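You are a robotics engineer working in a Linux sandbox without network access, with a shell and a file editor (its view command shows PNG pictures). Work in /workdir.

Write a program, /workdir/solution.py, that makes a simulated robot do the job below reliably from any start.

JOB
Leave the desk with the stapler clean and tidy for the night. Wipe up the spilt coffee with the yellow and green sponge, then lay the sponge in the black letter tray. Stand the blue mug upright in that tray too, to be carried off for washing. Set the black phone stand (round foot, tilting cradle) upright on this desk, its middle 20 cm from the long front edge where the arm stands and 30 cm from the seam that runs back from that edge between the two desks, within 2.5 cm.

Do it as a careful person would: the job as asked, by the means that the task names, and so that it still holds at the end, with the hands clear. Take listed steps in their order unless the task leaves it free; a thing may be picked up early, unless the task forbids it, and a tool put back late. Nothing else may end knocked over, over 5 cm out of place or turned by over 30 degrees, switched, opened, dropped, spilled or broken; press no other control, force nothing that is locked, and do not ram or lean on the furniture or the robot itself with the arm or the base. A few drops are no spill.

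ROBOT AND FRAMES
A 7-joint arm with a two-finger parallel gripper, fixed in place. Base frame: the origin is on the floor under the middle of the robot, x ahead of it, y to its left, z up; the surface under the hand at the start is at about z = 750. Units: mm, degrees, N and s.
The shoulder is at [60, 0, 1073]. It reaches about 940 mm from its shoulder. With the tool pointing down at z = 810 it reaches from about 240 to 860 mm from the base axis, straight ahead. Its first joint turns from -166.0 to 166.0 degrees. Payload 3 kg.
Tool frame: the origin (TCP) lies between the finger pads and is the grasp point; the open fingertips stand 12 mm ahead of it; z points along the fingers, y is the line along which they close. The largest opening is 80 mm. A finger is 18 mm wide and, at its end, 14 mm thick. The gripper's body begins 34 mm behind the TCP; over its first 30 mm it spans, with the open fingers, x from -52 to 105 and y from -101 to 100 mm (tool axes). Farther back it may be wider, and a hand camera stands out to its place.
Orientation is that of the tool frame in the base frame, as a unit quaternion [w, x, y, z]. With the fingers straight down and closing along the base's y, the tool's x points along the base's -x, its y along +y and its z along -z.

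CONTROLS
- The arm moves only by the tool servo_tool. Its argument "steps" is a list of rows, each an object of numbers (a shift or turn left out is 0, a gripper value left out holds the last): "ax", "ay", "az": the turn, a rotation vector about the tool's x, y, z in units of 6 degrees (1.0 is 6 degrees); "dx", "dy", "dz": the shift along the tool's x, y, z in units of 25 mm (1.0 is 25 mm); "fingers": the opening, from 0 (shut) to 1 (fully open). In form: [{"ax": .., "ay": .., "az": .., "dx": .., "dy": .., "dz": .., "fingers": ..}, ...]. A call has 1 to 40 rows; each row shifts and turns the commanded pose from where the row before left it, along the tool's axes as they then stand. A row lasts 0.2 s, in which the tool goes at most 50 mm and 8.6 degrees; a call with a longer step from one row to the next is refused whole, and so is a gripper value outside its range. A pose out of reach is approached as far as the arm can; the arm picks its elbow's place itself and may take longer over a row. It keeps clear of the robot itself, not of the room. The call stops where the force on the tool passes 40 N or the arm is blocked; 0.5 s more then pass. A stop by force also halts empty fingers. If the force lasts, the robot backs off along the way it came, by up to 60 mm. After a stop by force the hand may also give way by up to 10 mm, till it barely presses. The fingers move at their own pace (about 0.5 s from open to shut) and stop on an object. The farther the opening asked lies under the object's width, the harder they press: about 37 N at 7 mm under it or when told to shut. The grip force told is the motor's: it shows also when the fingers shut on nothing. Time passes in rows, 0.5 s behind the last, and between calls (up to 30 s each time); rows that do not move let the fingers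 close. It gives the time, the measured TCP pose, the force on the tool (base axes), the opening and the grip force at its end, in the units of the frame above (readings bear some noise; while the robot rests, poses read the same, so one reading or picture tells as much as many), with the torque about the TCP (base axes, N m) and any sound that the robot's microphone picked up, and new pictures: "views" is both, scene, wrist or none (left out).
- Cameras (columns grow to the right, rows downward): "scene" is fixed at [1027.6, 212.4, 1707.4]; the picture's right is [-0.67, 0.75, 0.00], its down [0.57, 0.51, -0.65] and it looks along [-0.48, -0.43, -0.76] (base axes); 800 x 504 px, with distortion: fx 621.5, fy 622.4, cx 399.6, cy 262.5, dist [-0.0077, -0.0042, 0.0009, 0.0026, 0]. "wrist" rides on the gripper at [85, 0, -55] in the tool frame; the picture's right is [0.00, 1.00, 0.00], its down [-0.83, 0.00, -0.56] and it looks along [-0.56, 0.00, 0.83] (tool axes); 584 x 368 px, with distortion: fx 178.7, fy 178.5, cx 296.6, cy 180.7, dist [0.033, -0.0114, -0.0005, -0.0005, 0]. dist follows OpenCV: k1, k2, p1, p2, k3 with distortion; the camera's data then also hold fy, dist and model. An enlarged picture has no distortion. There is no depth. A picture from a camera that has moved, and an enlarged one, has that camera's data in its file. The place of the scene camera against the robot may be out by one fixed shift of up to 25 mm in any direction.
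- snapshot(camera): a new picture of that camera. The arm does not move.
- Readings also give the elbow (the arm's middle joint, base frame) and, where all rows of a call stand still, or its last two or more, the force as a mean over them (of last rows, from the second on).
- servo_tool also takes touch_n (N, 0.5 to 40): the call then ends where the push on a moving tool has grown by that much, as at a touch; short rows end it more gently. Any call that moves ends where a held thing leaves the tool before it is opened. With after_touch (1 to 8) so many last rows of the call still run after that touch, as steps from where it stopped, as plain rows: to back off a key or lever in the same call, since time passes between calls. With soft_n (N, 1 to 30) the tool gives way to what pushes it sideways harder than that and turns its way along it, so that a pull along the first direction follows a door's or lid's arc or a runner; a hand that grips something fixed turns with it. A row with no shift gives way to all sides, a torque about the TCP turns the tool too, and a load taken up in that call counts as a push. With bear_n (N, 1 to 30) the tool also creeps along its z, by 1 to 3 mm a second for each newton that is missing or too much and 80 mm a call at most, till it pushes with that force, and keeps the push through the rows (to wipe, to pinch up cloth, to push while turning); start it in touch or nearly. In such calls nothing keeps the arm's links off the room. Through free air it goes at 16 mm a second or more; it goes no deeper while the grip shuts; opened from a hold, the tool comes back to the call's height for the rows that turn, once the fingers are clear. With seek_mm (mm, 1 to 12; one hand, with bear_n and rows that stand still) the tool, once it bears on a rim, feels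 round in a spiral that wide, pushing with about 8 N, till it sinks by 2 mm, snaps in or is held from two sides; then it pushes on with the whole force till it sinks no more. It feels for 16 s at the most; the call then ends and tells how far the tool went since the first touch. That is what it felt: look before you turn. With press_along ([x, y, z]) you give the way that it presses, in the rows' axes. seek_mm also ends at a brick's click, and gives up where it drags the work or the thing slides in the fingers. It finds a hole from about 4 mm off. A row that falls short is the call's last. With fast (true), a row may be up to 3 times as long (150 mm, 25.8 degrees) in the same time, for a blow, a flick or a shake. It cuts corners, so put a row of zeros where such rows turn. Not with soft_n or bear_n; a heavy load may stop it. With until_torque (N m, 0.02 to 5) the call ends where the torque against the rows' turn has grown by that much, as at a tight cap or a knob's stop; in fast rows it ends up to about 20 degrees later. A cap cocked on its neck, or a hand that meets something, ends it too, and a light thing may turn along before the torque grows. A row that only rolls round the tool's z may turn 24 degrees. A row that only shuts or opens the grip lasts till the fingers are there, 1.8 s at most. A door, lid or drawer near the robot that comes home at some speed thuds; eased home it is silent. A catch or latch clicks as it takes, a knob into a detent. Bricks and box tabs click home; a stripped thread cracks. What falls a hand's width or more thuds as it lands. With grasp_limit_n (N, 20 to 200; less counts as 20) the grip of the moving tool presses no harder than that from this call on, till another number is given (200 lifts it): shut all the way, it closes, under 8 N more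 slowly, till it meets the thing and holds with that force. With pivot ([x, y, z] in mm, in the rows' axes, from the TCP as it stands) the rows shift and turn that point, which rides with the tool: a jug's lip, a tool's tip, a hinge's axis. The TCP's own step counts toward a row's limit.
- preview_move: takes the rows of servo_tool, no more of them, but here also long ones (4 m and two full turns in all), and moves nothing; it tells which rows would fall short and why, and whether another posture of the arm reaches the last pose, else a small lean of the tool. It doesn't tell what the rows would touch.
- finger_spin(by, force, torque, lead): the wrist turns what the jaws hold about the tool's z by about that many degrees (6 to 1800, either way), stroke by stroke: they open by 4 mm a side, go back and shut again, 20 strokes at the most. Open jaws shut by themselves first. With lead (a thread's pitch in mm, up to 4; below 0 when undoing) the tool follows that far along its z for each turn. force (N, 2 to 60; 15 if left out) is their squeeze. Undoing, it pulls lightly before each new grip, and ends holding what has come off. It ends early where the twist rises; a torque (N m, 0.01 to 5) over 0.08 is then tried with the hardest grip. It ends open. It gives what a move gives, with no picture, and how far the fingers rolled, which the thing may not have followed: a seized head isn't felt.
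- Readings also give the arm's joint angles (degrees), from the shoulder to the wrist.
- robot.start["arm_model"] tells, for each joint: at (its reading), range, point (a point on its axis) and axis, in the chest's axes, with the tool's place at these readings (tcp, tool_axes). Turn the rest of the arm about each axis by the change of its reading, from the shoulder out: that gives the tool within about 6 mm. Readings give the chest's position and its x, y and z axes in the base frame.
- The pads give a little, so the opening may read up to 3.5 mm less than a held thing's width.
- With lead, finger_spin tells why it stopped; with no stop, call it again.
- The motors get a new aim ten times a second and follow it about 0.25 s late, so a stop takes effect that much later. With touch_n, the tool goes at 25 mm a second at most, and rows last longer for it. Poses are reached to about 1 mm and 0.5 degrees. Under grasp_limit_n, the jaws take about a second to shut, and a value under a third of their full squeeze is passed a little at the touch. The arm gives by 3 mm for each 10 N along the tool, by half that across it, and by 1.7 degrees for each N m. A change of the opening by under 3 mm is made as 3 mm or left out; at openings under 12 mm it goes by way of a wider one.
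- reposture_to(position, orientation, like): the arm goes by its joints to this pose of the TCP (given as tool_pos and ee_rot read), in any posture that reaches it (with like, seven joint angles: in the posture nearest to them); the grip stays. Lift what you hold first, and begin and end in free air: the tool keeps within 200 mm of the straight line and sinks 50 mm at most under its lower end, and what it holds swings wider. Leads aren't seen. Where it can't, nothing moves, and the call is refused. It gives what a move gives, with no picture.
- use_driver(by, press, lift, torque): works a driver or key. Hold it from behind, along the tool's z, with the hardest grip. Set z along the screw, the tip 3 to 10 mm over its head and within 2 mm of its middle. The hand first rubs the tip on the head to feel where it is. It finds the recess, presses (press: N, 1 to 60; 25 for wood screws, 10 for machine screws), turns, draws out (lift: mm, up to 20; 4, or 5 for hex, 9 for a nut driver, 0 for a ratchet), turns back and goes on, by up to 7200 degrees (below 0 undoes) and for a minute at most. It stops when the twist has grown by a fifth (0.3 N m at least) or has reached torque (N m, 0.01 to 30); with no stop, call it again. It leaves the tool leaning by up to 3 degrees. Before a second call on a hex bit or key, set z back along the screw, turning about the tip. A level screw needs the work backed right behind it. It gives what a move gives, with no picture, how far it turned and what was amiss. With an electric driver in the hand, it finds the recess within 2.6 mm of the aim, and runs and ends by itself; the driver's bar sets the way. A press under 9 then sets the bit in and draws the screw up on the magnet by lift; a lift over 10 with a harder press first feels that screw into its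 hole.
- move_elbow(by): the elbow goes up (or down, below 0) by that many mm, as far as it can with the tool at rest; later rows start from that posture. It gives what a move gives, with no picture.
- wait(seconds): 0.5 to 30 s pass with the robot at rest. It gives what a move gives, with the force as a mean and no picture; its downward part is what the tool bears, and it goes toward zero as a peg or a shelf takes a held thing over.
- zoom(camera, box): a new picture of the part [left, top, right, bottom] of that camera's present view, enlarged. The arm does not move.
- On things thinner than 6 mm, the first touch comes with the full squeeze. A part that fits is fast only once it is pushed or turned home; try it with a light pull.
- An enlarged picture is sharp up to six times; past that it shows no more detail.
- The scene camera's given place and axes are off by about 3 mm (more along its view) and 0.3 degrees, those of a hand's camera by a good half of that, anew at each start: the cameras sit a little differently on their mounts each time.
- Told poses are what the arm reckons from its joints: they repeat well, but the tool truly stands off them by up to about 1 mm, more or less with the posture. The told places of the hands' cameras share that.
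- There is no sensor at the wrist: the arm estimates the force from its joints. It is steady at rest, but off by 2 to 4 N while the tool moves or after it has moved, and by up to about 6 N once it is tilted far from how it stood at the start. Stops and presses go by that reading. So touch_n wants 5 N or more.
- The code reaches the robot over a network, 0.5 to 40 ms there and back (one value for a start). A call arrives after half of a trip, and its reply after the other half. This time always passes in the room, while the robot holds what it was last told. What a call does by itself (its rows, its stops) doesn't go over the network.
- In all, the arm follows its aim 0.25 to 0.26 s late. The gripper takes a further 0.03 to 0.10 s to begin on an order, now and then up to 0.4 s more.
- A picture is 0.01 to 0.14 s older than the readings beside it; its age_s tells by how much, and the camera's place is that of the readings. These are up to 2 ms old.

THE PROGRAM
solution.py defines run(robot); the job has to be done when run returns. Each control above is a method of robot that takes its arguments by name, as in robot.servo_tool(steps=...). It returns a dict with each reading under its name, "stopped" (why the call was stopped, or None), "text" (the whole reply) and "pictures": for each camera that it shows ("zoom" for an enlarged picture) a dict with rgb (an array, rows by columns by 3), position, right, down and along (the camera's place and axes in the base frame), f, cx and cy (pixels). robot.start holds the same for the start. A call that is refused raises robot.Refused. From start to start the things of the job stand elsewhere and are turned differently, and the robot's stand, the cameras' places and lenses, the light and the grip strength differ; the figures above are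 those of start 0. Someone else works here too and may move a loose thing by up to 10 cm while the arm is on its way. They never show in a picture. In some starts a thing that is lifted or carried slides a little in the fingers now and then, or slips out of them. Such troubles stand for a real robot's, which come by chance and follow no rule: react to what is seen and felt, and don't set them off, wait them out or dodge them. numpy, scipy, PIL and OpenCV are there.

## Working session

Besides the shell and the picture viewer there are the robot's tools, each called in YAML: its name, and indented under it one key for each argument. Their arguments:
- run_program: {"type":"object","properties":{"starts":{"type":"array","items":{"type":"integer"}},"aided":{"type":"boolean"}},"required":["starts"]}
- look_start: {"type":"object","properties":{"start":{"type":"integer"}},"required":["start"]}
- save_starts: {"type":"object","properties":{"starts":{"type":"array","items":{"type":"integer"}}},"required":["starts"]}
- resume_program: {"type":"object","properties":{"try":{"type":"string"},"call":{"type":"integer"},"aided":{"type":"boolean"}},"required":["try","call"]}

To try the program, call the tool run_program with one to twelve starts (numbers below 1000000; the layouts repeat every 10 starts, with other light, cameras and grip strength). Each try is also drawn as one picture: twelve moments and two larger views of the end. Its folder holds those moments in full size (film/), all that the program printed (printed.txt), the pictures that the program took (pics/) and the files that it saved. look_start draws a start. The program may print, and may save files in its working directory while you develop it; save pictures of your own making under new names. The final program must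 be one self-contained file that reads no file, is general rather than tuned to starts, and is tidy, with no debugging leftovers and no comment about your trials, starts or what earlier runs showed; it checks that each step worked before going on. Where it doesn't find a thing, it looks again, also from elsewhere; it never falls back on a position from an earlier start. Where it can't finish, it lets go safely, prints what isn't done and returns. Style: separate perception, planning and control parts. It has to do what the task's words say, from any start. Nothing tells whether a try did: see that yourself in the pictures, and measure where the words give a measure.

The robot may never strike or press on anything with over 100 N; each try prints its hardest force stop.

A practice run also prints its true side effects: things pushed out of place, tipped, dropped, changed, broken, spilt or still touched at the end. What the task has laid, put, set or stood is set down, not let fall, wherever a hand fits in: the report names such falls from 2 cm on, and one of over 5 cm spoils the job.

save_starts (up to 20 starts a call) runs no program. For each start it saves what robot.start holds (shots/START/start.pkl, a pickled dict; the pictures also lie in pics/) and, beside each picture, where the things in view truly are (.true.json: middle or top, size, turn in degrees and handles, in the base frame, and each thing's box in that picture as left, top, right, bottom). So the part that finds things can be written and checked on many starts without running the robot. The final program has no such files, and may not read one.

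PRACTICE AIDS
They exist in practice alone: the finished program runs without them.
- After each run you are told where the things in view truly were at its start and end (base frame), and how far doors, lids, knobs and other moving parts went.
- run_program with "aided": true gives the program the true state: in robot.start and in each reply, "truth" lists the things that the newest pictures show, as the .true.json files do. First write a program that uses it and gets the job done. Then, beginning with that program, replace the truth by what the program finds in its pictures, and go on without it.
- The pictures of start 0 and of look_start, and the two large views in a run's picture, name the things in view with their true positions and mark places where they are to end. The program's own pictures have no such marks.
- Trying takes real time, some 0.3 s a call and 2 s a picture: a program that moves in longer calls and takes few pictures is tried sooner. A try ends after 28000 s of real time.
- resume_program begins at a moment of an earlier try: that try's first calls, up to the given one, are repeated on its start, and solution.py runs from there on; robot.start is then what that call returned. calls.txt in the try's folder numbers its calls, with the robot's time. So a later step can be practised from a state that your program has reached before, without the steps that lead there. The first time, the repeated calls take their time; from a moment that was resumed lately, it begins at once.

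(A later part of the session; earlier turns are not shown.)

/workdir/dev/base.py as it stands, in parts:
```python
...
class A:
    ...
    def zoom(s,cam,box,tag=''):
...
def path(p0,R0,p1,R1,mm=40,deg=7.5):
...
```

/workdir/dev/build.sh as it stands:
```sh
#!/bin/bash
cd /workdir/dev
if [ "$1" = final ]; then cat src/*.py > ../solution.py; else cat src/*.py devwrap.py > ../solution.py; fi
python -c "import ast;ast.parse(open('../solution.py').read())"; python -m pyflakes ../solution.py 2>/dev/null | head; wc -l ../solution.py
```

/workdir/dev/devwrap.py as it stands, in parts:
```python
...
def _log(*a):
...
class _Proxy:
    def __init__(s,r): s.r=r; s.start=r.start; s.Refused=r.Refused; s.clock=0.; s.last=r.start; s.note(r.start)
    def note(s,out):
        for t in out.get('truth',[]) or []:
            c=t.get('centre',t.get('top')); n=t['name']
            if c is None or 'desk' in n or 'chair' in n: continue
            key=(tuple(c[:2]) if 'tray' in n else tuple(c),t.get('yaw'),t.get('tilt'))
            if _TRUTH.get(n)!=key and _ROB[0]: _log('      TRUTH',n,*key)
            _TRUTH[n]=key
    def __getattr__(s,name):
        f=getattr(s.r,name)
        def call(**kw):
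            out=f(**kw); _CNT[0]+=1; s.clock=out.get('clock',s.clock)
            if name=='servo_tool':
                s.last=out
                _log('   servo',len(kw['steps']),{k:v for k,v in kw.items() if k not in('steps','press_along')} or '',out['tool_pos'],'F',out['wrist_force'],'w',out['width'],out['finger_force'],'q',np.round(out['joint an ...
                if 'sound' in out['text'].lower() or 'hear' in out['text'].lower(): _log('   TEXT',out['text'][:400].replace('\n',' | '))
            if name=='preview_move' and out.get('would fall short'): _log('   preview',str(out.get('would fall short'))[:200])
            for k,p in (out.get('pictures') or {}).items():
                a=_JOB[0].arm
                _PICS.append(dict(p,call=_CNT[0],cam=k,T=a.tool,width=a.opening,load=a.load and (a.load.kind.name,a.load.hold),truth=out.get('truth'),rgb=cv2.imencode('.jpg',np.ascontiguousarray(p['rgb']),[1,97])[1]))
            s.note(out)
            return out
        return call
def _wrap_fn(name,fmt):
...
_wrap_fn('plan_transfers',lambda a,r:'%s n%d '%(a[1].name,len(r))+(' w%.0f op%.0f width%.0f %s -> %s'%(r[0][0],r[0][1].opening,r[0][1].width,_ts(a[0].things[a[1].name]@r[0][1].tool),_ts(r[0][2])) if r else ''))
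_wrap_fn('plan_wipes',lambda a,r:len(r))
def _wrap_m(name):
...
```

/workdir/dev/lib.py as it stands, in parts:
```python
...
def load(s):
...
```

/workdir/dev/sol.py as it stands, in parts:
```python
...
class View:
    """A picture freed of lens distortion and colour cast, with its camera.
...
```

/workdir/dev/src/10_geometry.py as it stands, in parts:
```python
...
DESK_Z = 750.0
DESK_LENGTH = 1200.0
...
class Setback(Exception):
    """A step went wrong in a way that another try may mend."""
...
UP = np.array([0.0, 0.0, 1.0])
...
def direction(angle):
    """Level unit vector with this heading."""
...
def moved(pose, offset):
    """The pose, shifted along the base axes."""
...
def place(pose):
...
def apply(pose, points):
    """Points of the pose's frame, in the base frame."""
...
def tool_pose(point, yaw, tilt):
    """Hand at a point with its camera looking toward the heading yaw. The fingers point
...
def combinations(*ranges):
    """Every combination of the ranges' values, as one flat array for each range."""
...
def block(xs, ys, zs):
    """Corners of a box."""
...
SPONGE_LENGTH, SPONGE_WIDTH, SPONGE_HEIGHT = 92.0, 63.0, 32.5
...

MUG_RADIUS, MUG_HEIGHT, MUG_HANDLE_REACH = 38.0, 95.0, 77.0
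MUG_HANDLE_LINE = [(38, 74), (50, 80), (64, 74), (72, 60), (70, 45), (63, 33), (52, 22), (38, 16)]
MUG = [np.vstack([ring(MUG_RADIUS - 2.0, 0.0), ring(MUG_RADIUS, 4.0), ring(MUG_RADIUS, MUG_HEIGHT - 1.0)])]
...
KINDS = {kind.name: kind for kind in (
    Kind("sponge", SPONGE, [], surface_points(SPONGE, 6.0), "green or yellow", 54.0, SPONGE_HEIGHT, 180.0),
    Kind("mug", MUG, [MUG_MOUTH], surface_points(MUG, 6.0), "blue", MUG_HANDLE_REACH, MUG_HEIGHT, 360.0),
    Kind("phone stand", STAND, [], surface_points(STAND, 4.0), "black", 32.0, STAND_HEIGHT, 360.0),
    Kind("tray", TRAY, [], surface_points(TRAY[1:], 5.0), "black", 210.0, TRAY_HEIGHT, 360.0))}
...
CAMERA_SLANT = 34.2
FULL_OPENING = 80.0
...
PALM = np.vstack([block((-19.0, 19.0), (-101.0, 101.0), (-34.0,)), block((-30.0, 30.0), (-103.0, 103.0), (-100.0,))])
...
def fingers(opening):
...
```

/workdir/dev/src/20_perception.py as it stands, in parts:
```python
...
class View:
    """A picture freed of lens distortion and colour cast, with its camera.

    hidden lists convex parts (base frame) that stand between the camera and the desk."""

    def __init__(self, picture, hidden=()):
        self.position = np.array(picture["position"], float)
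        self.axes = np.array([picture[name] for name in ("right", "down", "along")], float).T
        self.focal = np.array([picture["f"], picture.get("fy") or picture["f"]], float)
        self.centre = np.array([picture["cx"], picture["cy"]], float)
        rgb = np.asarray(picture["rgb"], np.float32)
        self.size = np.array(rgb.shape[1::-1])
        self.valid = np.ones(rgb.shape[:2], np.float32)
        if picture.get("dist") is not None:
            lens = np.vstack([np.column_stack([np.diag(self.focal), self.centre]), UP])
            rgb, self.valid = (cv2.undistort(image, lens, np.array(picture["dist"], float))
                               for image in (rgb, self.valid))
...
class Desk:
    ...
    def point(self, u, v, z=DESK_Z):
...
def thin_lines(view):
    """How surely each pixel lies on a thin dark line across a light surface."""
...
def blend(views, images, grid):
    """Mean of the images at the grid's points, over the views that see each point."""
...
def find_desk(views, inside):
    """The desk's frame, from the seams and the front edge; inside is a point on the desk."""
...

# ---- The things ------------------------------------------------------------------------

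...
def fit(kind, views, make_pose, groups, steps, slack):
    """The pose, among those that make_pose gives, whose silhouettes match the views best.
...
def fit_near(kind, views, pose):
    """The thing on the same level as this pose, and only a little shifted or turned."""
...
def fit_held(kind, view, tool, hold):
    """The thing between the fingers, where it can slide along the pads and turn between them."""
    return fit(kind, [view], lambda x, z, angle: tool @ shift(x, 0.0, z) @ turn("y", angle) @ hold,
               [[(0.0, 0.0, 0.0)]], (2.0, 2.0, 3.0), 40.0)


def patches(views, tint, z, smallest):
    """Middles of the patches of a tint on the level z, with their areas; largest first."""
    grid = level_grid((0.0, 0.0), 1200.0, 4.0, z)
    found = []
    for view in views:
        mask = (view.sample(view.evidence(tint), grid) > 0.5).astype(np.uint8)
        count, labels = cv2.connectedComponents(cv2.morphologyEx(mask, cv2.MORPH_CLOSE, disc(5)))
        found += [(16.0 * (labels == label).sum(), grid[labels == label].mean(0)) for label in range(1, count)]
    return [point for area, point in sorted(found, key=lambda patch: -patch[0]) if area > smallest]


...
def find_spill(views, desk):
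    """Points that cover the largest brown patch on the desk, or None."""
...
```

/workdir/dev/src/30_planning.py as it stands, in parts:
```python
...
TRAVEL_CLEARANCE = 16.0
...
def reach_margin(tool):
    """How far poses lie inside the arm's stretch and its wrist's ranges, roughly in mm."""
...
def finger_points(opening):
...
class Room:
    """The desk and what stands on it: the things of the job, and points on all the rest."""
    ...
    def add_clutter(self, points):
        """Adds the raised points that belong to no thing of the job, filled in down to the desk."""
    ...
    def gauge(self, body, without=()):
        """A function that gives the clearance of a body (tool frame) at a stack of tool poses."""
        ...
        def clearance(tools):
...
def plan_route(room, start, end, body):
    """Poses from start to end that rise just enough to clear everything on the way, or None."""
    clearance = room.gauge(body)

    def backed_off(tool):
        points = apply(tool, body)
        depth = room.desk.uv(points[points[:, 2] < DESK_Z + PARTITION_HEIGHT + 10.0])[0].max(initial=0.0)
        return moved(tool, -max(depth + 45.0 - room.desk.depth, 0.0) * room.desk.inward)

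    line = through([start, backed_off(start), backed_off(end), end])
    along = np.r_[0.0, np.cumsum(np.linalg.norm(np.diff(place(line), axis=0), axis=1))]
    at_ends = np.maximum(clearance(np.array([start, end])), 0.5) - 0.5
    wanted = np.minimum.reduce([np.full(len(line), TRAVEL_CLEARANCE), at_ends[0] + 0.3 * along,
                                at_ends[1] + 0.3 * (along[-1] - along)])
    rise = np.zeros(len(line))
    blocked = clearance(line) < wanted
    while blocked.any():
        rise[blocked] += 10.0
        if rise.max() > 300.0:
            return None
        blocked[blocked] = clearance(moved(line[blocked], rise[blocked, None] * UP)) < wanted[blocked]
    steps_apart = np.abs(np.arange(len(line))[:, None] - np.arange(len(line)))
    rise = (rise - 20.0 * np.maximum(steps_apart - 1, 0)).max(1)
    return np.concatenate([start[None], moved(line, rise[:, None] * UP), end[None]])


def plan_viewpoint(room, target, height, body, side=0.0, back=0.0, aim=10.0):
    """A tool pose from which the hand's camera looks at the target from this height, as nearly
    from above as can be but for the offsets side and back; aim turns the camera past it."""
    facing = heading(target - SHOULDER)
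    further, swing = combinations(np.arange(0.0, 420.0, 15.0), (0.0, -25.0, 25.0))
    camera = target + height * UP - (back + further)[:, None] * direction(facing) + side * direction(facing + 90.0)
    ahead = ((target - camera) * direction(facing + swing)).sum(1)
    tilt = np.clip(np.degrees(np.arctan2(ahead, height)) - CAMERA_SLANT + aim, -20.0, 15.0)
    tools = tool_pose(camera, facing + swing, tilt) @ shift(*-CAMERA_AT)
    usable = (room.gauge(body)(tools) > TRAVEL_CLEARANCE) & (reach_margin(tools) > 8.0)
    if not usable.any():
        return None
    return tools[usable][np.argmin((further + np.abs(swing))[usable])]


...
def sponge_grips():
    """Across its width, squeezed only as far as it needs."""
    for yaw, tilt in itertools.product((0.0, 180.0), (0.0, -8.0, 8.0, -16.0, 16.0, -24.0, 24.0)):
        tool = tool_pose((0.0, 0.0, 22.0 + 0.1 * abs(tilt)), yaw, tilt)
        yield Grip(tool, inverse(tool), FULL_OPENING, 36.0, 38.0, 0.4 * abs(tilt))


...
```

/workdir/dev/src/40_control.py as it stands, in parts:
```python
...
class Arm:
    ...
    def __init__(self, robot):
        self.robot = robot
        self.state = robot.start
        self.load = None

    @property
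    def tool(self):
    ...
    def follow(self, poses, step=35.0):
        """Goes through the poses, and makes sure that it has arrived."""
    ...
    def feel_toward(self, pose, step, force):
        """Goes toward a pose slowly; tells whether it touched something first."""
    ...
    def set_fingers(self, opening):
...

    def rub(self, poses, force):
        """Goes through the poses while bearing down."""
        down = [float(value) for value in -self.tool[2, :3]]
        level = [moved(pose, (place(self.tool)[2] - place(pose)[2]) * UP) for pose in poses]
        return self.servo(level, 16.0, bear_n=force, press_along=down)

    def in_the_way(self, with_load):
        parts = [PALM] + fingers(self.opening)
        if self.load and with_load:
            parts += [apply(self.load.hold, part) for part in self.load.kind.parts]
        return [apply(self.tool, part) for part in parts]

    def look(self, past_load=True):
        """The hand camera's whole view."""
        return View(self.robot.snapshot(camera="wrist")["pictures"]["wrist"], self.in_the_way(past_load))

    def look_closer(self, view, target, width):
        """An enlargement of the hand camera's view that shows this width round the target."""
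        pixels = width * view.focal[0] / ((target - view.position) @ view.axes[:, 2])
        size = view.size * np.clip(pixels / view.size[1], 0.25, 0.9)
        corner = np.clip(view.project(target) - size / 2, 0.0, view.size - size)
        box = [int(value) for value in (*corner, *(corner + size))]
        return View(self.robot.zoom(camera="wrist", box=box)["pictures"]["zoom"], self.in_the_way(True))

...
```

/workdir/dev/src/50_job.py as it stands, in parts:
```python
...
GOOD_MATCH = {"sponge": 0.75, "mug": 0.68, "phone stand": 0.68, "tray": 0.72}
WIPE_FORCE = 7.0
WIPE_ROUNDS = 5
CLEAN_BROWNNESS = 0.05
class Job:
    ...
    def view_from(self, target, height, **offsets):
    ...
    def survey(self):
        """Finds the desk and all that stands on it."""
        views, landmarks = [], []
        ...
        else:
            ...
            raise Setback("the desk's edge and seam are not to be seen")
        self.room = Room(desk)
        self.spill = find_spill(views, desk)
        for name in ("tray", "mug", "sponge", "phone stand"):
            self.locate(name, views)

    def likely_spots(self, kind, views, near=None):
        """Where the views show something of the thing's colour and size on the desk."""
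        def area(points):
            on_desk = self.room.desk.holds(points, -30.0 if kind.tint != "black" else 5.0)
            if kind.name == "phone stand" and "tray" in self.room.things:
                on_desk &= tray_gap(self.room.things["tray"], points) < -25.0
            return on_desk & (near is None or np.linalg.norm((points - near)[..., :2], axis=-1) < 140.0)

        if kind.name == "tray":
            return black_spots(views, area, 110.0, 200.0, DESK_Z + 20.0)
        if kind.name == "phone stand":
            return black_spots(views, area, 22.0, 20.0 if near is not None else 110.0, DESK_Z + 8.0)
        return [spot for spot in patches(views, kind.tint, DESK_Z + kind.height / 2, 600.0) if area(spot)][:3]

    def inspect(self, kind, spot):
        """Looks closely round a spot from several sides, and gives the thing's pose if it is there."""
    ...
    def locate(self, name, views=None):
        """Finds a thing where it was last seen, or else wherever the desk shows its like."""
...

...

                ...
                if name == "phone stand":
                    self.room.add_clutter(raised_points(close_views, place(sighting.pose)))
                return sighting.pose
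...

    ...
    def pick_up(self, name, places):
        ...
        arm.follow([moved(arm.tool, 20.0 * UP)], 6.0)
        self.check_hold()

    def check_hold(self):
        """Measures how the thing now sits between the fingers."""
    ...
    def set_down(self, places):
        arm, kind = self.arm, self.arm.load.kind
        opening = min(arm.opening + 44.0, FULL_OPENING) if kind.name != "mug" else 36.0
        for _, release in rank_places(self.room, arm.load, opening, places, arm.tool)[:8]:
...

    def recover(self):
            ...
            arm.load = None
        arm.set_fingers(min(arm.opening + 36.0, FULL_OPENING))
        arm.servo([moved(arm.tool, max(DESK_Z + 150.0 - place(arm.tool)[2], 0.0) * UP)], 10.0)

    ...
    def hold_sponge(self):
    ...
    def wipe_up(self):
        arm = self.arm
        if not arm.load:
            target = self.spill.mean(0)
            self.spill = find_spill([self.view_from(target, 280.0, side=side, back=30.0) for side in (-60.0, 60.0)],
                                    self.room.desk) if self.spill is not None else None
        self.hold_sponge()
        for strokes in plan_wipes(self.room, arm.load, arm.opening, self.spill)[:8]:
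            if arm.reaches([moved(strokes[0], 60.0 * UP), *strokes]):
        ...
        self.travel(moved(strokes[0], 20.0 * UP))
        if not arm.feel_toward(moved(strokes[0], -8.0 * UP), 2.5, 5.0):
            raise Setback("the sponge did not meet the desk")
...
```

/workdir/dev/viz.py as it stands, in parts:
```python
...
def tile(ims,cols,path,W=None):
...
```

```bash
cd /workdir/dev; python - <<'E'
p='devwrap.py'; s=open(p).read()
a=s.index("    def note(s,out):"); b=s.index("    def __getattr__")
s=s[:a]+'''    def note(s,out):
        for t in out.get('truth',[]) or []:
            c=t.get('centre'); n=t['name']
            if c is None or n not in('sponge','mug','phone stand','letter tray','stapler','phone clamp','camera ball head'): continue
            key=np.array(list(c)+[t.get('yaw') or 0,t.get('tilt') or 0],float)
            if n not in _TRUTH: _TRUTH[n]=key
            if np.abs(_TRUTH[n]-key).max()>1.5 and _ROB[0]: _log('      TRUTH',n,key.astype(int).tolist()); _TRUTH[n]=key
'''+s[b:]
s=s.replace("out['stopped'] or '',out.get('sound') or '')","(out['stopped'] or '')[:70],out.get('sound') or '')")
s=s.replace("out['tool_pos'],'F',out['wrist_force']","np.round(out['tool_pos']).astype(int).tolist()[:2],out['tool_pos'][2],'F',np.round(out['wrist_force']).astype(int).tolist()")
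open(p,'w').write(s)
E
cat >> lib.py <<'E'
def devload(run):
    d=pickle.load(open(glob.glob(f'/workdir/runs/{run}*/dev.pkl')[-1] if not os.path.isdir(run) else run+'/dev.pkl','rb'))
    for p in d['pics']: p['rgb']=cv2.imdecode(p['rgb'],1)
    d['by']={p['call']:p for p in d['pics']}
    return d
def devview(p,load=False):
    if p['cam']=='scene': return View(p)
    parts=[PALM]+fingers(p['width'])
    if load and p['load']: parts+=[apply(p['load'][1],x) for x in KINDS[p['load'][0]].parts]
    return View(p,[apply(p['T'],x) for x in parts])
E
cat > sp.py <<'E'
from lib import *
d=devload(sys.argv[1]); ims=[]
for c in sys.argv[2:]:
    p=d['by'][int(c)]; im=p['rgb'][:,:,::-1].copy(); cv2.putText(im,c,(5,20),0,0.7,(0,0,255),2); ims.append(im)
viz.tile(ims,3 if len(ims)!=4 else 2,'t.png',W=584)
E
python sp.py 011 45 47 50 58 59 73 2>&1 | tail -1; python sp.py 011 45 47 50 59 61 73
```

```text
KeyError: 58
```

View /workdir/dev/t.png

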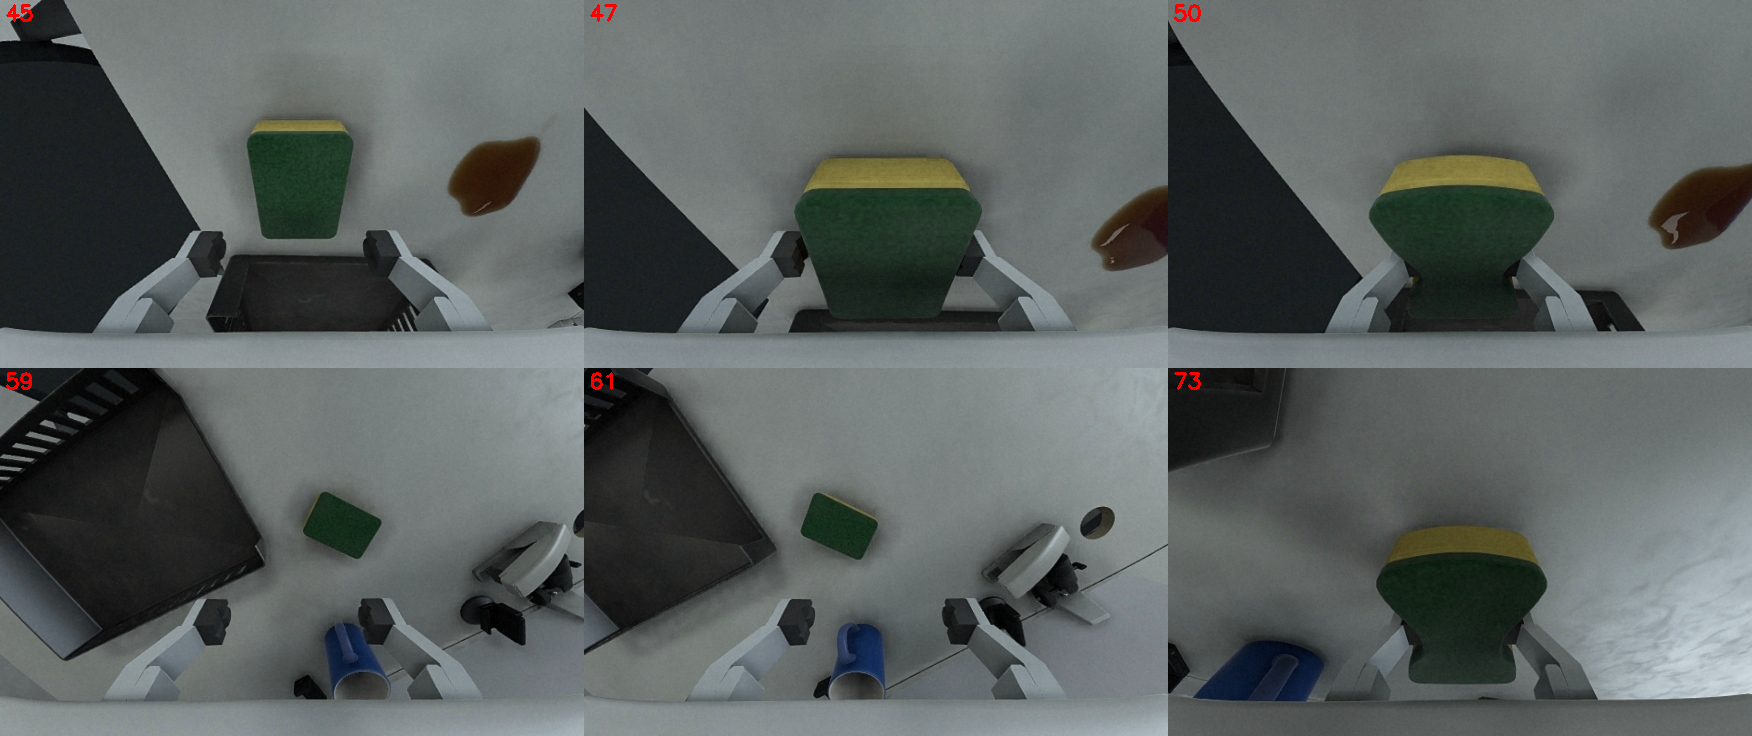

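```bash
cd /workdir/dev; python - <<'E'
p='src/10_geometry.py'; s=open(p).read()
s=s.replace('''
MUG_RADIUS, MUG_HEIGHT,''','''SPONGE_SQUEEZED_TO = 28.0
SQUEEZED_SPONGE = [np.vstack([block((side * x,), (-y, y), (0.0, SPONGE_HEIGHT))
                              for x, y in ((0.0, 14.0), (10.0, 16.0), (38.0, 29.0), (46.0, 24.0))]) for side in (-1, 1)]

MUG_RADIUS, MUG_HEIGHT,''',1)
open(p,'w').write(s)

p='src/20_perception.py'; s=open(p).read()
s=s.replace('''    hidden lists convex parts (base frame) that stand between the camera and the desk."""

    def __init__(self, picture, hidden=()):
        self.position = np.array(picture["position"], float)
        self.axes = np.array([picture[name] for name in ("right", "down", "along")], float).T
''','''    hidden lists convex parts (base frame) that stand between the camera and the desk. offset
    is how far the camera sits from its given place, along its own axes."""

    def __init__(self, picture, hidden=(), offset=(0.0, 0.0, 0.0)):
        self.axes = np.array([picture[name] for name in ("right", "down", "along")], float).T
        self.position = np.array(picture["position"], float) + self.axes @ offset
''')
s=s.replace('''    return fit(kind, [view], lambda x, z, angle''','''    kind = kind._replace(parts=SQUEEZED_SPONGE) if kind.name == "sponge" else kind
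    return fit(kind, [view], lambda x, z, angle''')
s=s.replace('''def patches(views''','''def camera_offset(kind, views, pose):
    """How far the hand's camera sits from its given place, from the ways in which a thing seems
    to shift between views with the hand turned round; None if the views do not agree."""
    rows, seeming = [], []
    for view in views:
        sighting = fit_near(kind, [view], pose)
        if sighting.match < 0.8:
            return None
        ray = place(sighting.pose) + kind.height * UP - view.position
        rows.append(np.hstack([np.eye(2), np.outer(ray[:2] / ray[2], view.axes[2]) - view.axes[:2]]))
        seeming.append(place(sighting.pose)[:2])
    rows, seeming = np.vstack(rows), np.concatenate(seeming)
    solution = np.linalg.lstsq(rows, seeming, rcond=None)[0]
    agree = np.abs(rows @ solution - seeming).max() < 2.0 and np.linalg.norm(solution[2:]) < 10.0
    return solution[2:] if agree else None


def patches(views''')
s=s.replace('''# ---- The things ---''','''def measure_depth(views, desk):
    """The rear seam's distance from the front edge, from close views."""
    us = desk.depth + np.arange(-14.0, 14.1, 0.5)
    strip = desk.point(*np.meshgrid(us, np.arange(0.0, DESK_LENGTH, 2.0), indexing="ij"))
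    votes = blend(views, [thin_lines(view) for view in views], strip).sum(1)
    return np.average(us, weights=np.maximum(votes - 0.7 * votes.max(), 0.0)) if votes.max() > 30.0 else desk.depth


# ---- The things ---''')
open(p,'w').write(s)

p='src/30_planning.py'; s=open(p).read()
s=s.replace("FULL_OPENING, 36.0, 38.0, 0.4","FULL_OPENING, SPONGE_SQUEEZED_TO - 3.0, SPONGE_SQUEEZED_TO, 0.4")
s=s.replace('''side=0.0, back=0.0, aim=10.0):''','''side=0.0, back=0.0, aim=10.0, about=0.0):''')
s=s.replace('''aim turns the camera past it."""''','''aim turns the camera past it, and
    about turns the hand round."""''')
s=s.replace('''    ahead = ((target - camera) * direction(facing + swing)).sum(1)''','''    ahead = ((target - camera) * direction(facing + about + swing)).sum(1)''')
s=s.replace("tool_pose(camera, facing + swing, tilt)","tool_pose(camera, facing + about + swing, tilt)")
open(p,'w').write(s)

p='src/40_control.py'; s=open(p).read()
a=s.index("    def rub("); b=s.index("    def in_the_way")
s=s[:a]+s[b:]
s=s.replace("        self.load = None\n","        self.load = None\n        self.camera_offset = np.zeros(3)\n",1)
s=s.replace('''        return View(self.robot.snapshot(camera="wrist")["pictures"]["wrist"], self.in_the_way(past_load))''','''        picture = self.robot.snapshot(camera="wrist")["pictures"]["wrist"]
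        return View(picture, self.in_the_way(past_load), self.camera_offset)''')
s=s.replace('''        return View(self.robot.zoom(camera="wrist", box=box)["pictures"]["zoom"], self.in_the_way(True))''','''        picture = self.robot.zoom(camera="wrist", box=box)["pictures"]["zoom"]
        return View(picture, self.in_the_way(True), self.camera_offset)''')
open(p,'w').write(s)

p='src/50_job.py'; s=open(p).read()
s=s.replace('''        self.room = Room(desk)
        self.spill = find_spill(views, desk)
        for name in ("tray", "mug", "sponge", "phone stand"):
            self.locate(name, views)
''','''        self.room = Room(desk)
        self.calibrate(views)
        self.room.desk = find_desk(views, inside) or desk
        self.spill = find_spill(views, desk)
        for name in ("tray", "mug", "phone stand"):
            self.locate(name, views)
        self.spill = find_spill([self.view_from(self.spill.mean(0), 280.0, side=side, back=30.0)
                                 for side in (-60.0, 60.0)], self.room.desk)

    def calibrate(self, views):
        """Measures on the sponge where the hand's camera truly sits, and corrects the views."""
        pose = self.locate("sponge", views)
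        close_views = [self.arm.look_closer(self.view_from(place(pose), 240.0, back=back, about=about), place(pose), 180.0)
                       for back, about in ((170.0, 0.0), (10.0, 0.0), (-10.0, 170.0))]
        offset = camera_offset(KINDS["sponge"], close_views, pose)
        if offset is not None:
            self.arm.camera_offset = self.arm.camera_offset + offset
            for view in views:
                view.position = view.position + view.axes @ offset
''')
s=s.replace('''                    self.room.add_clutter(''','''                    self.room.desk.depth = measure_depth(close_views, self.room.desk)
                    self.room.add_clutter(''')
a=s.index("        if not arm.load:\n            target = self.spill"); b=s.index("        self.hold_sponge()\n        for strokes")
s=s[:a]+s[b:]
a=s.index("        if not arm.feel_toward(moved(strokes[0], -8.0"); b=s.index("        self.check_hold()\n        brownness")
s=s[:a]+'''        for _ in range(WIPE_ROUNDS):
            if not arm.feel_toward(moved(strokes[0], -10.0 * UP), 2.5, 5.0):
                raise Setback("the sponge did not meet the desk")
            pressed = moved(strokes, (place(arm.tool)[2] - WIPE_PRESS - place(strokes[0])[2]) * UP)
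            if apply(pressed[0], finger_points(round(arm.opening)))[:, 2].min() < DESK_Z + 2.5:
                raise Setback("the sponge has slid up between the fingers")
            arm.follow(pressed, 16.0)
            arm.follow([moved(arm.tool, 12.0 * UP)], 10.0)
            strokes = strokes[::-1]
'''+s[b:]
s=s.replace("WIPE_FORCE = 7.0","WIPE_PRESS = 2.0").replace("WIPE_ROUNDS = 5","WIPE_ROUNDS = 4")
s=s.replace('''min(arm.opening + 44.0, FULL_OPENING) if kind.name != "mug" else 36.0''','''FULL_OPENING if kind.name == "sponge" else min(arm.opening + 30.0, FULL_OPENING)''')
s=s.replace("arm.set_fingers(min(arm.opening + 36.0, FULL_OPENING))","arm.set_fingers(FULL_OPENING if arm.opening > 15.0 else 40.0)")
open(p,'w').write(s)
p='devwrap.py'; s=open(p).read()
s=s.replace("_wrap_fn('plan_wipes'","_wrap_fn('camera_offset',lambda a,r:r)\n_wrap_fn('measure_depth',lambda a,r:'%.1f'%r)\n_wrap_fn('plan_wipes'")
s=s.replace("T=a.tool,","T=a.tool,offset=a.camera_offset,")
open(p,'w').write(s)
s=open('lib.py').read().replace("for x in parts])","for x in parts],p.get('offset',np.zeros(3)))"); open('lib.py','w').write(s)
E
./build.sh
```

```text
1391 ../solution.py
```

run_program:
  starts: [102]
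  aided: true

```text
start 102: the program ran to its end; ended at 79 s after 69 calls; force stops 0; side effects: sponge was laid on the spill, not wiped over it; picture: runs/012_start102/film.png
truly, at the start (base frame, mm): sponge middle [363.0, -295.0, 766.0]; letter tray top [368.0, -584.0, 754.0], turned 172.0 degrees; mug middle [716.0, -421.0, 797.0], turned 165.0 degrees; phone stand middle [809.0, -201.0, 760.0], turned -14.0 degrees; front right desk top [540.0, -400.0, 750.0], turned -90.0 degrees; stapler arm middle [736.0, -126.0, 792.0], turned to 0.0 degrees (shut 0.0, open 7.0); letter tray middle [368.0, -584.0, 782.0], turned 172.0 degrees
truly, at the end (base frame, mm): sponge middle [363.0, -295.0, 766.0]; letter tray top [368.0, -584.0, 754.0], turned 172.0 degrees; mug middle [716.0, -421.0, 797.0], turned 165.0 degrees; phone stand middle [809.0, -201.0, 760.0], turned -14.0 degrees; front right desk top [540.0, -400.0, 750.0], turned -90.0 degrees; letter tray middle [368.0, -584.0, 782.0], turned 172.0 degrees; stapler arm middle [736.0, -126.0, 792.0], turned to 0.0 degrees (shut 0.0, open 7.0)
truly, parts that move: stapler arm turns from 0 (shut) to 7 (open) degrees: 0 at the start, 0 to 0 on the way, 0 at the end
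Trying again, since there is no place to look from.
Trying again, since there is no place to look from.
Trying again, since there is no place to look from.
Trying again, since there is no place to look from.
Trying again, since there is no place to look from.
Trying again, since there is no place to look from.
Not done: survey
```

```bash
cd /workdir/dev; python - <<'E'
p='src/30_planning.py'; s=open(p).read()
s=s.replace("further, swing = combinations(np.arange(0.0, 420.0, 15.0), (0.0, -25.0, 25.0))","further, swing, lift = combinations(np.arange(-150.0, 420.0, 15.0), (0.0, -25.0, 25.0), (0.0, 12.0))")
s=s.replace("- CAMERA_SLANT + aim, -20.0, 15.0)","- CAMERA_SLANT + aim, -20.0, 15.0) + lift")
s=s.replace('''    usable = (room.gauge(body)(tools) > TRAVEL_CLEARANCE) & (reach_margin(tools) > 8.0)
    if not usable.any():
        return None
    return tools[usable][np.argmin((further + np.abs(swing))[usable])]''','''    clearance = room.gauge(body)
    return next((tool for tool in tools[np.argsort(np.abs(further) + np.abs(swing) + 3.0 * lift)]
                 if reach_margin(tool) > 8.0 and clearance(tool) > TRAVEL_CLEARANCE), None)''')
open(p,'w').write(s)
E
./build.sh
```

```text
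1390 ../solution.py
```

run_program:
  starts: [102]
  aided: true

```text
start 102: the program ran to its end; ended at 238 s after 168 calls; force stops 0; side effects: none; picture: runs/013_start102/film.png
truly, at the start (base frame, mm): sponge middle [363.0, -295.0, 766.0]; letter tray top [368.0, -584.0, 754.0], turned 172.0 degrees; mug middle [716.0, -421.0, 797.0], turned 165.0 degrees; phone stand middle [809.0, -201.0, 760.0], turned -14.0 degrees; front right desk top [540.0, -400.0, 750.0], turned -90.0 degrees; stapler arm middle [736.0, -126.0, 792.0], turned to 0.0 degrees (shut 0.0, open 7.0); letter tray middle [368.0, -584.0, 782.0], turned 172.0 degrees
truly, at the end (base frame, mm): sponge middle [389.0, -512.0, 770.0]; letter tray top [368.0, -584.0, 754.0], turned 172.0 degrees; mug middle [396.0, -609.0, 801.0], turned 141.0 degrees; phone stand middle [447.0, -102.0, 760.0], turned 50.0 degrees; front right desk top [540.0, -400.0, 750.0], turned -90.0 degrees; phone stand cradle middle [442.0, -100.0, 787.0], turned to 0.0 degrees (shut 0.0, open 50.0); stapler arm middle [736.0, -126.0, 792.0], turned to 0.0 degrees (shut 0.0, open 7.0); staple magazine middle [736.0, -123.0, 771.0], turned to -0.0 degrees (shut 0.0, open 6.0); stapler middle [736.0, -124.0, 763.0], turned -81.0 degrees
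truly, parts that move: stapler arm turns from 0 (shut) to 7 (open) degrees: 0 at the start, 0 to 0 on the way, 0 at the end; front right office chair backrest turns from 0 (shut) to 2 (open) degrees: -0 at the start, -0 to -0 on the way, -0 at the end; staple magazine turns from 0 (shut) to 6 (open) degrees: -0 at the start, -0 to -0 on the way, -0 at the end; clamp jaw slides from 0 (shut) to 32 (open) mm: -0 at the start, -0 to -0 on the way, -0 at the end; phone stand cradle turns from 0 (shut) to 50 (open) degrees: 0 at the start, 0 to 0 on the way, 0 at the end; ball head camera plate turns from 0 (shut) to 120 (open) degrees: -0 at the start, -0 to -0 on the way, -0 at the end; ball head thumb screw turns from 0 (shut) to 180 (open) degrees: 0 at the start, 0 to 0 on the way, 0 at the end; front right office chair seat turns from 0 (shut) to 12 (open) degrees: -0 at the start, -0 to -0 on the way, -0 at the end
```

```bash
cd /workdir/dev && wc -l src/* && cat src/10_geometry.py
```

```text
  223 src/10_geometry.py
  404 src/20_perception.py
  301 src/30_planning.py
  107 src/40_control.py
  278 src/50_job.py
 1313 total
"""Tidy the desk: wipe up the coffee, put the sponge and the mug in the letter tray, and
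set the phone stand at its place.

The file has five parts: geometry and shapes, perception (pictures to poses), planning
(poses to grasps, places and paths), control (paths to robot calls) and the job itself.
Lengths are in mm and angles in degrees. A pose is a 4 x 4 matrix in the base frame.
"""
import functools
import itertools
from collections import namedtuple

import cv2
import numpy as np
from scipy.spatial import ConvexHull, cKDTree
from scipy.spatial.transform import Rotation

DESK_Z = 750.0
DESK_LENGTH = 1200.0
GOAL_FROM_EDGE = 200.0
GOAL_FROM_SEAM = 300.0
GOAL_TOLERANCE = 25.0


class Setback(Exception):
    """A step went wrong in a way that another try may mend."""


class Unfinished(Exception):
    """A part of the job cannot be done."""


# ======================================================================================
# Geometry and shapes
# ======================================================================================

UP = np.array([0.0, 0.0, 1.0])


def wrap(angle, low=-180.0):
    return (angle - low) % 360.0 + low


def heading(vector):
    """Direction of a vector seen from above."""
    return np.degrees(np.arctan2(vector[..., 1], vector[..., 0]))


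def direction(angle):
    """Level unit vector with this heading."""
    a = np.radians(angle)
    return np.stack([np.cos(a), np.sin(a), np.zeros_like(a)], -1)


def shift(x, y, z):
    """Pose of a pure shift. Like turn(), it takes arrays and gives a stack of poses."""
    offset = np.stack(np.broadcast_arrays(x, y, z), -1)
    pose = np.tile(np.eye(4), offset.shape[:-1] + (1, 1))
    pose[..., :3, 3] = offset
    return pose


def turn(axis, angle):
    """Pose of a pure turn about the axis 'x', 'y' or 'z'."""
    a = np.radians(angle)
    i, j = {"x": (1, 2), "y": (2, 0), "z": (0, 1)}[axis]
    pose = np.tile(np.eye(4), np.shape(a) + (1, 1))
    pose[..., i, i] = pose[..., j, j] = np.cos(a)
    pose[..., j, i] = np.sin(a)
    pose[..., i, j] = -np.sin(a)
    return pose


def standing(x, y, z, yaw):
    """Pose of an upright thing."""
    return shift(x, y, z) @ turn("z", yaw)


def moved(pose, offset):
    """The pose, shifted along the base axes."""
    pose = pose.copy()
    pose[..., :3, 3] += offset
    return pose


def place(pose):
    return pose[..., :3, 3]


def yaw_of(pose):
    return heading(pose[..., :3, 0])


def lean_of(pose):
    """Angle between a thing's own up and the true up."""
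    return np.degrees(np.arccos(np.clip(pose[..., 2, 2], -1.0, 1.0)))


def apply(pose, points):
    """Points of the pose's frame, in the base frame."""
    return points @ np.swapaxes(pose[..., :3, :3], -1, -2) + pose[..., None, :3, 3]


def inverse(pose):
    return np.linalg.inv(pose)


def distance(a, b):
    """Level distance between two poses."""
    return np.linalg.norm(place(a)[..., :2] - place(b)[..., :2], axis=-1)


def angle_between(a, b):
    return np.degrees(Rotation.from_matrix(a[:3, :3].T @ b[:3, :3]).magnitude())


def tool_pose(point, yaw, tilt):
    """Hand at a point with its camera looking toward the heading yaw. The fingers point
    down, swung toward that heading by tilt, and close along a level line."""
    point = np.asarray(point, float)
    return (standing(point[..., 0], point[..., 1], point[..., 2], yaw)
            @ turn("y", 180.0 - np.asarray(tilt, float)))


def combinations(*ranges):
    """Every combination of the ranges' values, as one flat array for each range."""
    return [grid.ravel().astype(float) for grid in np.meshgrid(*ranges, indexing="ij")]


def block(xs, ys, zs):
    """Corners of a box."""
    return np.array(list(itertools.product(xs, ys, zs)), float)


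def ring(radius, z, count=28):
    return radius * direction(np.arange(count) * 360.0 / count) + z * UP


def rounded_outline(half_x, half_y, radius, z):
    angles = (np.arange(24) + 0.5) * 15.0
    rays = direction(angles)
    return np.sign(rays) * [half_x - radius, half_y - radius, 0.0] + radius * rays + z * UP


def surface_points(parts, spacing):
    """Points spread over the surfaces of convex parts."""
    points = []
    for corners in parts:
        for a, b, c in corners[ConvexHull(corners).simplices]:
            count = int(np.linalg.norm([b - a, c - a, c - b], axis=1).max() / spacing) + 1
            i, j = np.array(np.triu_indices(count + 1))[..., None] / count
            points.append(a + (b - a) * i + (c - a) * (j - i))
    points = np.vstack(list(parts) + points)
    return points[np.unique(np.round(points / spacing), axis=0, return_index=True)[1]]


# A shape is a list of convex parts, each given by its corners. Things have their origin
# in the middle of their underside.

SPONGE_LENGTH, SPONGE_WIDTH, SPONGE_HEIGHT = 92.0, 63.0, 32.5
SPONGE = [np.vstack([rounded_outline(SPONGE_LENGTH / 2, SPONGE_WIDTH / 2, 8.0, z) for z in (0.0, SPONGE_HEIGHT)])]
SPONGE_SQUEEZED_TO = 28.0
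SQUEEZED_SPONGE = [np.vstack([block((side * x,), (-y, y), (0.0, SPONGE_HEIGHT))
                              for x, y in ((0.0, 14.0), (10.0, 16.0), (38.0, 29.0), (46.0, 24.0))]) for side in (-1, 1)]

MUG_RADIUS, MUG_HEIGHT, MUG_HANDLE_REACH = 38.0, 95.0, 77.0
MUG_HANDLE_LINE = [(38, 74), (50, 80), (64, 74), (72, 60), (70, 45), (63, 33), (52, 22), (38, 16)]
MUG = [np.vstack([ring(MUG_RADIUS - 2.0, 0.0), ring(MUG_RADIUS, 4.0), ring(MUG_RADIUS, MUG_HEIGHT - 1.0)])]
MUG += [np.vstack([block((x - 2.5, x + 2.5), (-5.5, 5.5), (z - 2.5, z + 2.5)) for x, z in ends])
        for ends in zip(MUG_HANDLE_LINE, MUG_HANDLE_LINE[1:])]
MUG_MOUTH = ring(MUG_RADIUS - 0.5, MUG_HEIGHT)

STAND_RADIUS, STAND_HEIGHT, STAND_PLATE_Y = 29.0, 62.5, 8.0
STAND = [np.vstack([ring(STAND_RADIUS, 0.0), ring(STAND_RADIUS, 4.0), ring(15.0, 11.0)]),   # foot
         np.vstack([ring(7.0, 5.0, 8), ring(7.0, 22.0, 8)]),                               # neck
         block((-23.5, 23.5), (4.0, 11.8), (21.0, STAND_HEIGHT)),                          # back plate
         block((-23.5, 23.5), (-12.5, 11.8), (21.0, 26.0)),                                # shelf
         block((-23.5, 23.5), (-12.5, -8.9), (21.0, 33.5)),                                # lip
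         block((22.0, 26.2), (7.5, 15.3), (25.5, 55.5)),                                   # side jaws
         block((-26.2, -22.0), (7.5, 15.3), (25.5, 55.5))]

TRAY_HALF_X, TRAY_HALF_Y, TRAY_HEIGHT, TRAY_WALL, TRAY_FLOOR = 123.0, 169.0, 64.0, 4.0, 4.0
TRAY = [block((-TRAY_HALF_X, TRAY_HALF_X), (-TRAY_HALF_Y, TRAY_HALF_Y), (0.0, 8.0)),
        block((-TRAY_HALF_X, TRAY_HALF_X), (TRAY_HALF_Y - TRAY_WALL, TRAY_HALF_Y), (0.0, TRAY_HEIGHT))]
TRAY += [block((side * (TRAY_HALF_X - TRAY_WALL), side * TRAY_HALF_X), (-TRAY_HALF_Y, TRAY_HALF_Y), (0.0, TRAY_HEIGHT))
         for side in (-1, 1)]
TRAY += [block((side * 99.0, side * TRAY_HALF_X), (-TRAY_HALF_Y, TRAY_WALL - TRAY_HALF_Y), (0.0, TRAY_HEIGHT))
         for side in (-1, 1)]

Kind = namedtuple("Kind", "name parts holes points tint radius height turns")
KINDS = {kind.name: kind for kind in (
    Kind("sponge", SPONGE, [], surface_points(SPONGE, 6.0), "green or yellow", 54.0, SPONGE_HEIGHT, 180.0),
    Kind("mug", MUG, [MUG_MOUTH], surface_points(MUG, 6.0), "blue", MUG_HANDLE_REACH, MUG_HEIGHT, 360.0),
    Kind("phone stand", STAND, [], surface_points(STAND, 4.0), "black", 32.0, STAND_HEIGHT, 360.0),
    Kind("tray", TRAY, [], surface_points(TRAY[1:], 5.0), "black", 210.0, TRAY_HEIGHT, 360.0))}

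PARTITION_HEIGHT = 228.0
PARTITION_BEFORE_SEAM = 6.0
CHAIRS_FROM_EDGE, CHAIRS_TOP = 90.0, 900.0

SHOULDER = np.array([60.0, 0.0, 1073.0])
UPPER_ARM, FOREARM, FOREARM_CRANK, WRIST_OFFSET, WRIST_TO_TCP = 326.6, 392.8, 12.1, 88.0, 207.0
CAMERA_AT = np.array([85.0, 0.0, -55.0])
CAMERA_SLANT = 34.2
FULL_OPENING = 80.0

# The hand, in the tool frame.
PALM = np.vstack([block((-19.0, 19.0), (-101.0, 101.0), (-34.0,)), block((-30.0, 30.0), (-103.0, 103.0), (-100.0,))])
HAND = [PALM,
        block((-52.0, -31.0), (-17.0, 17.0), (-81.0, -43.0)),                                         # plug
        apply(shift(*CAMERA_AT) @ turn("y", -CAMERA_SLANT), block((-12.5, 12.5), (-12.5, 12.5), (-24.0, 0.0))),
        apply(shift(90.0, 0.0, -66.0) @ turn("y", -24.0), block((-70.0, 0.0), (-5.0, 5.0), (-5.0, 5.0)))]  # stalk
WRIST = [block((-32.0, 32.0), (-105.0, 105.0), (-130.0, -100.0)),
         np.vstack([ring(52.0, z, 12) for z in (-260.0, -105.0)])]
HAND_POINTS = np.vstack([surface_points(HAND, 9.0), surface_points(WRIST, 25.0)])


def fingers(opening):
    half, parts = opening / 2, []
    for side in (-1, 1):
        parts.append(block((-9.5, 9.5), (side * half, side * (half + 14.5)), (-9.0, 12.0)))
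        parts.append(np.vstack([block((-9.5, 9.5), (side * (half + 2.0), side * (half + 16.0)), (-9.0,)),
                                block((-11.0, 11.0), (side * (half + 8.0), side * (half + 28.0)), (-34.0,))]))
    return parts
```

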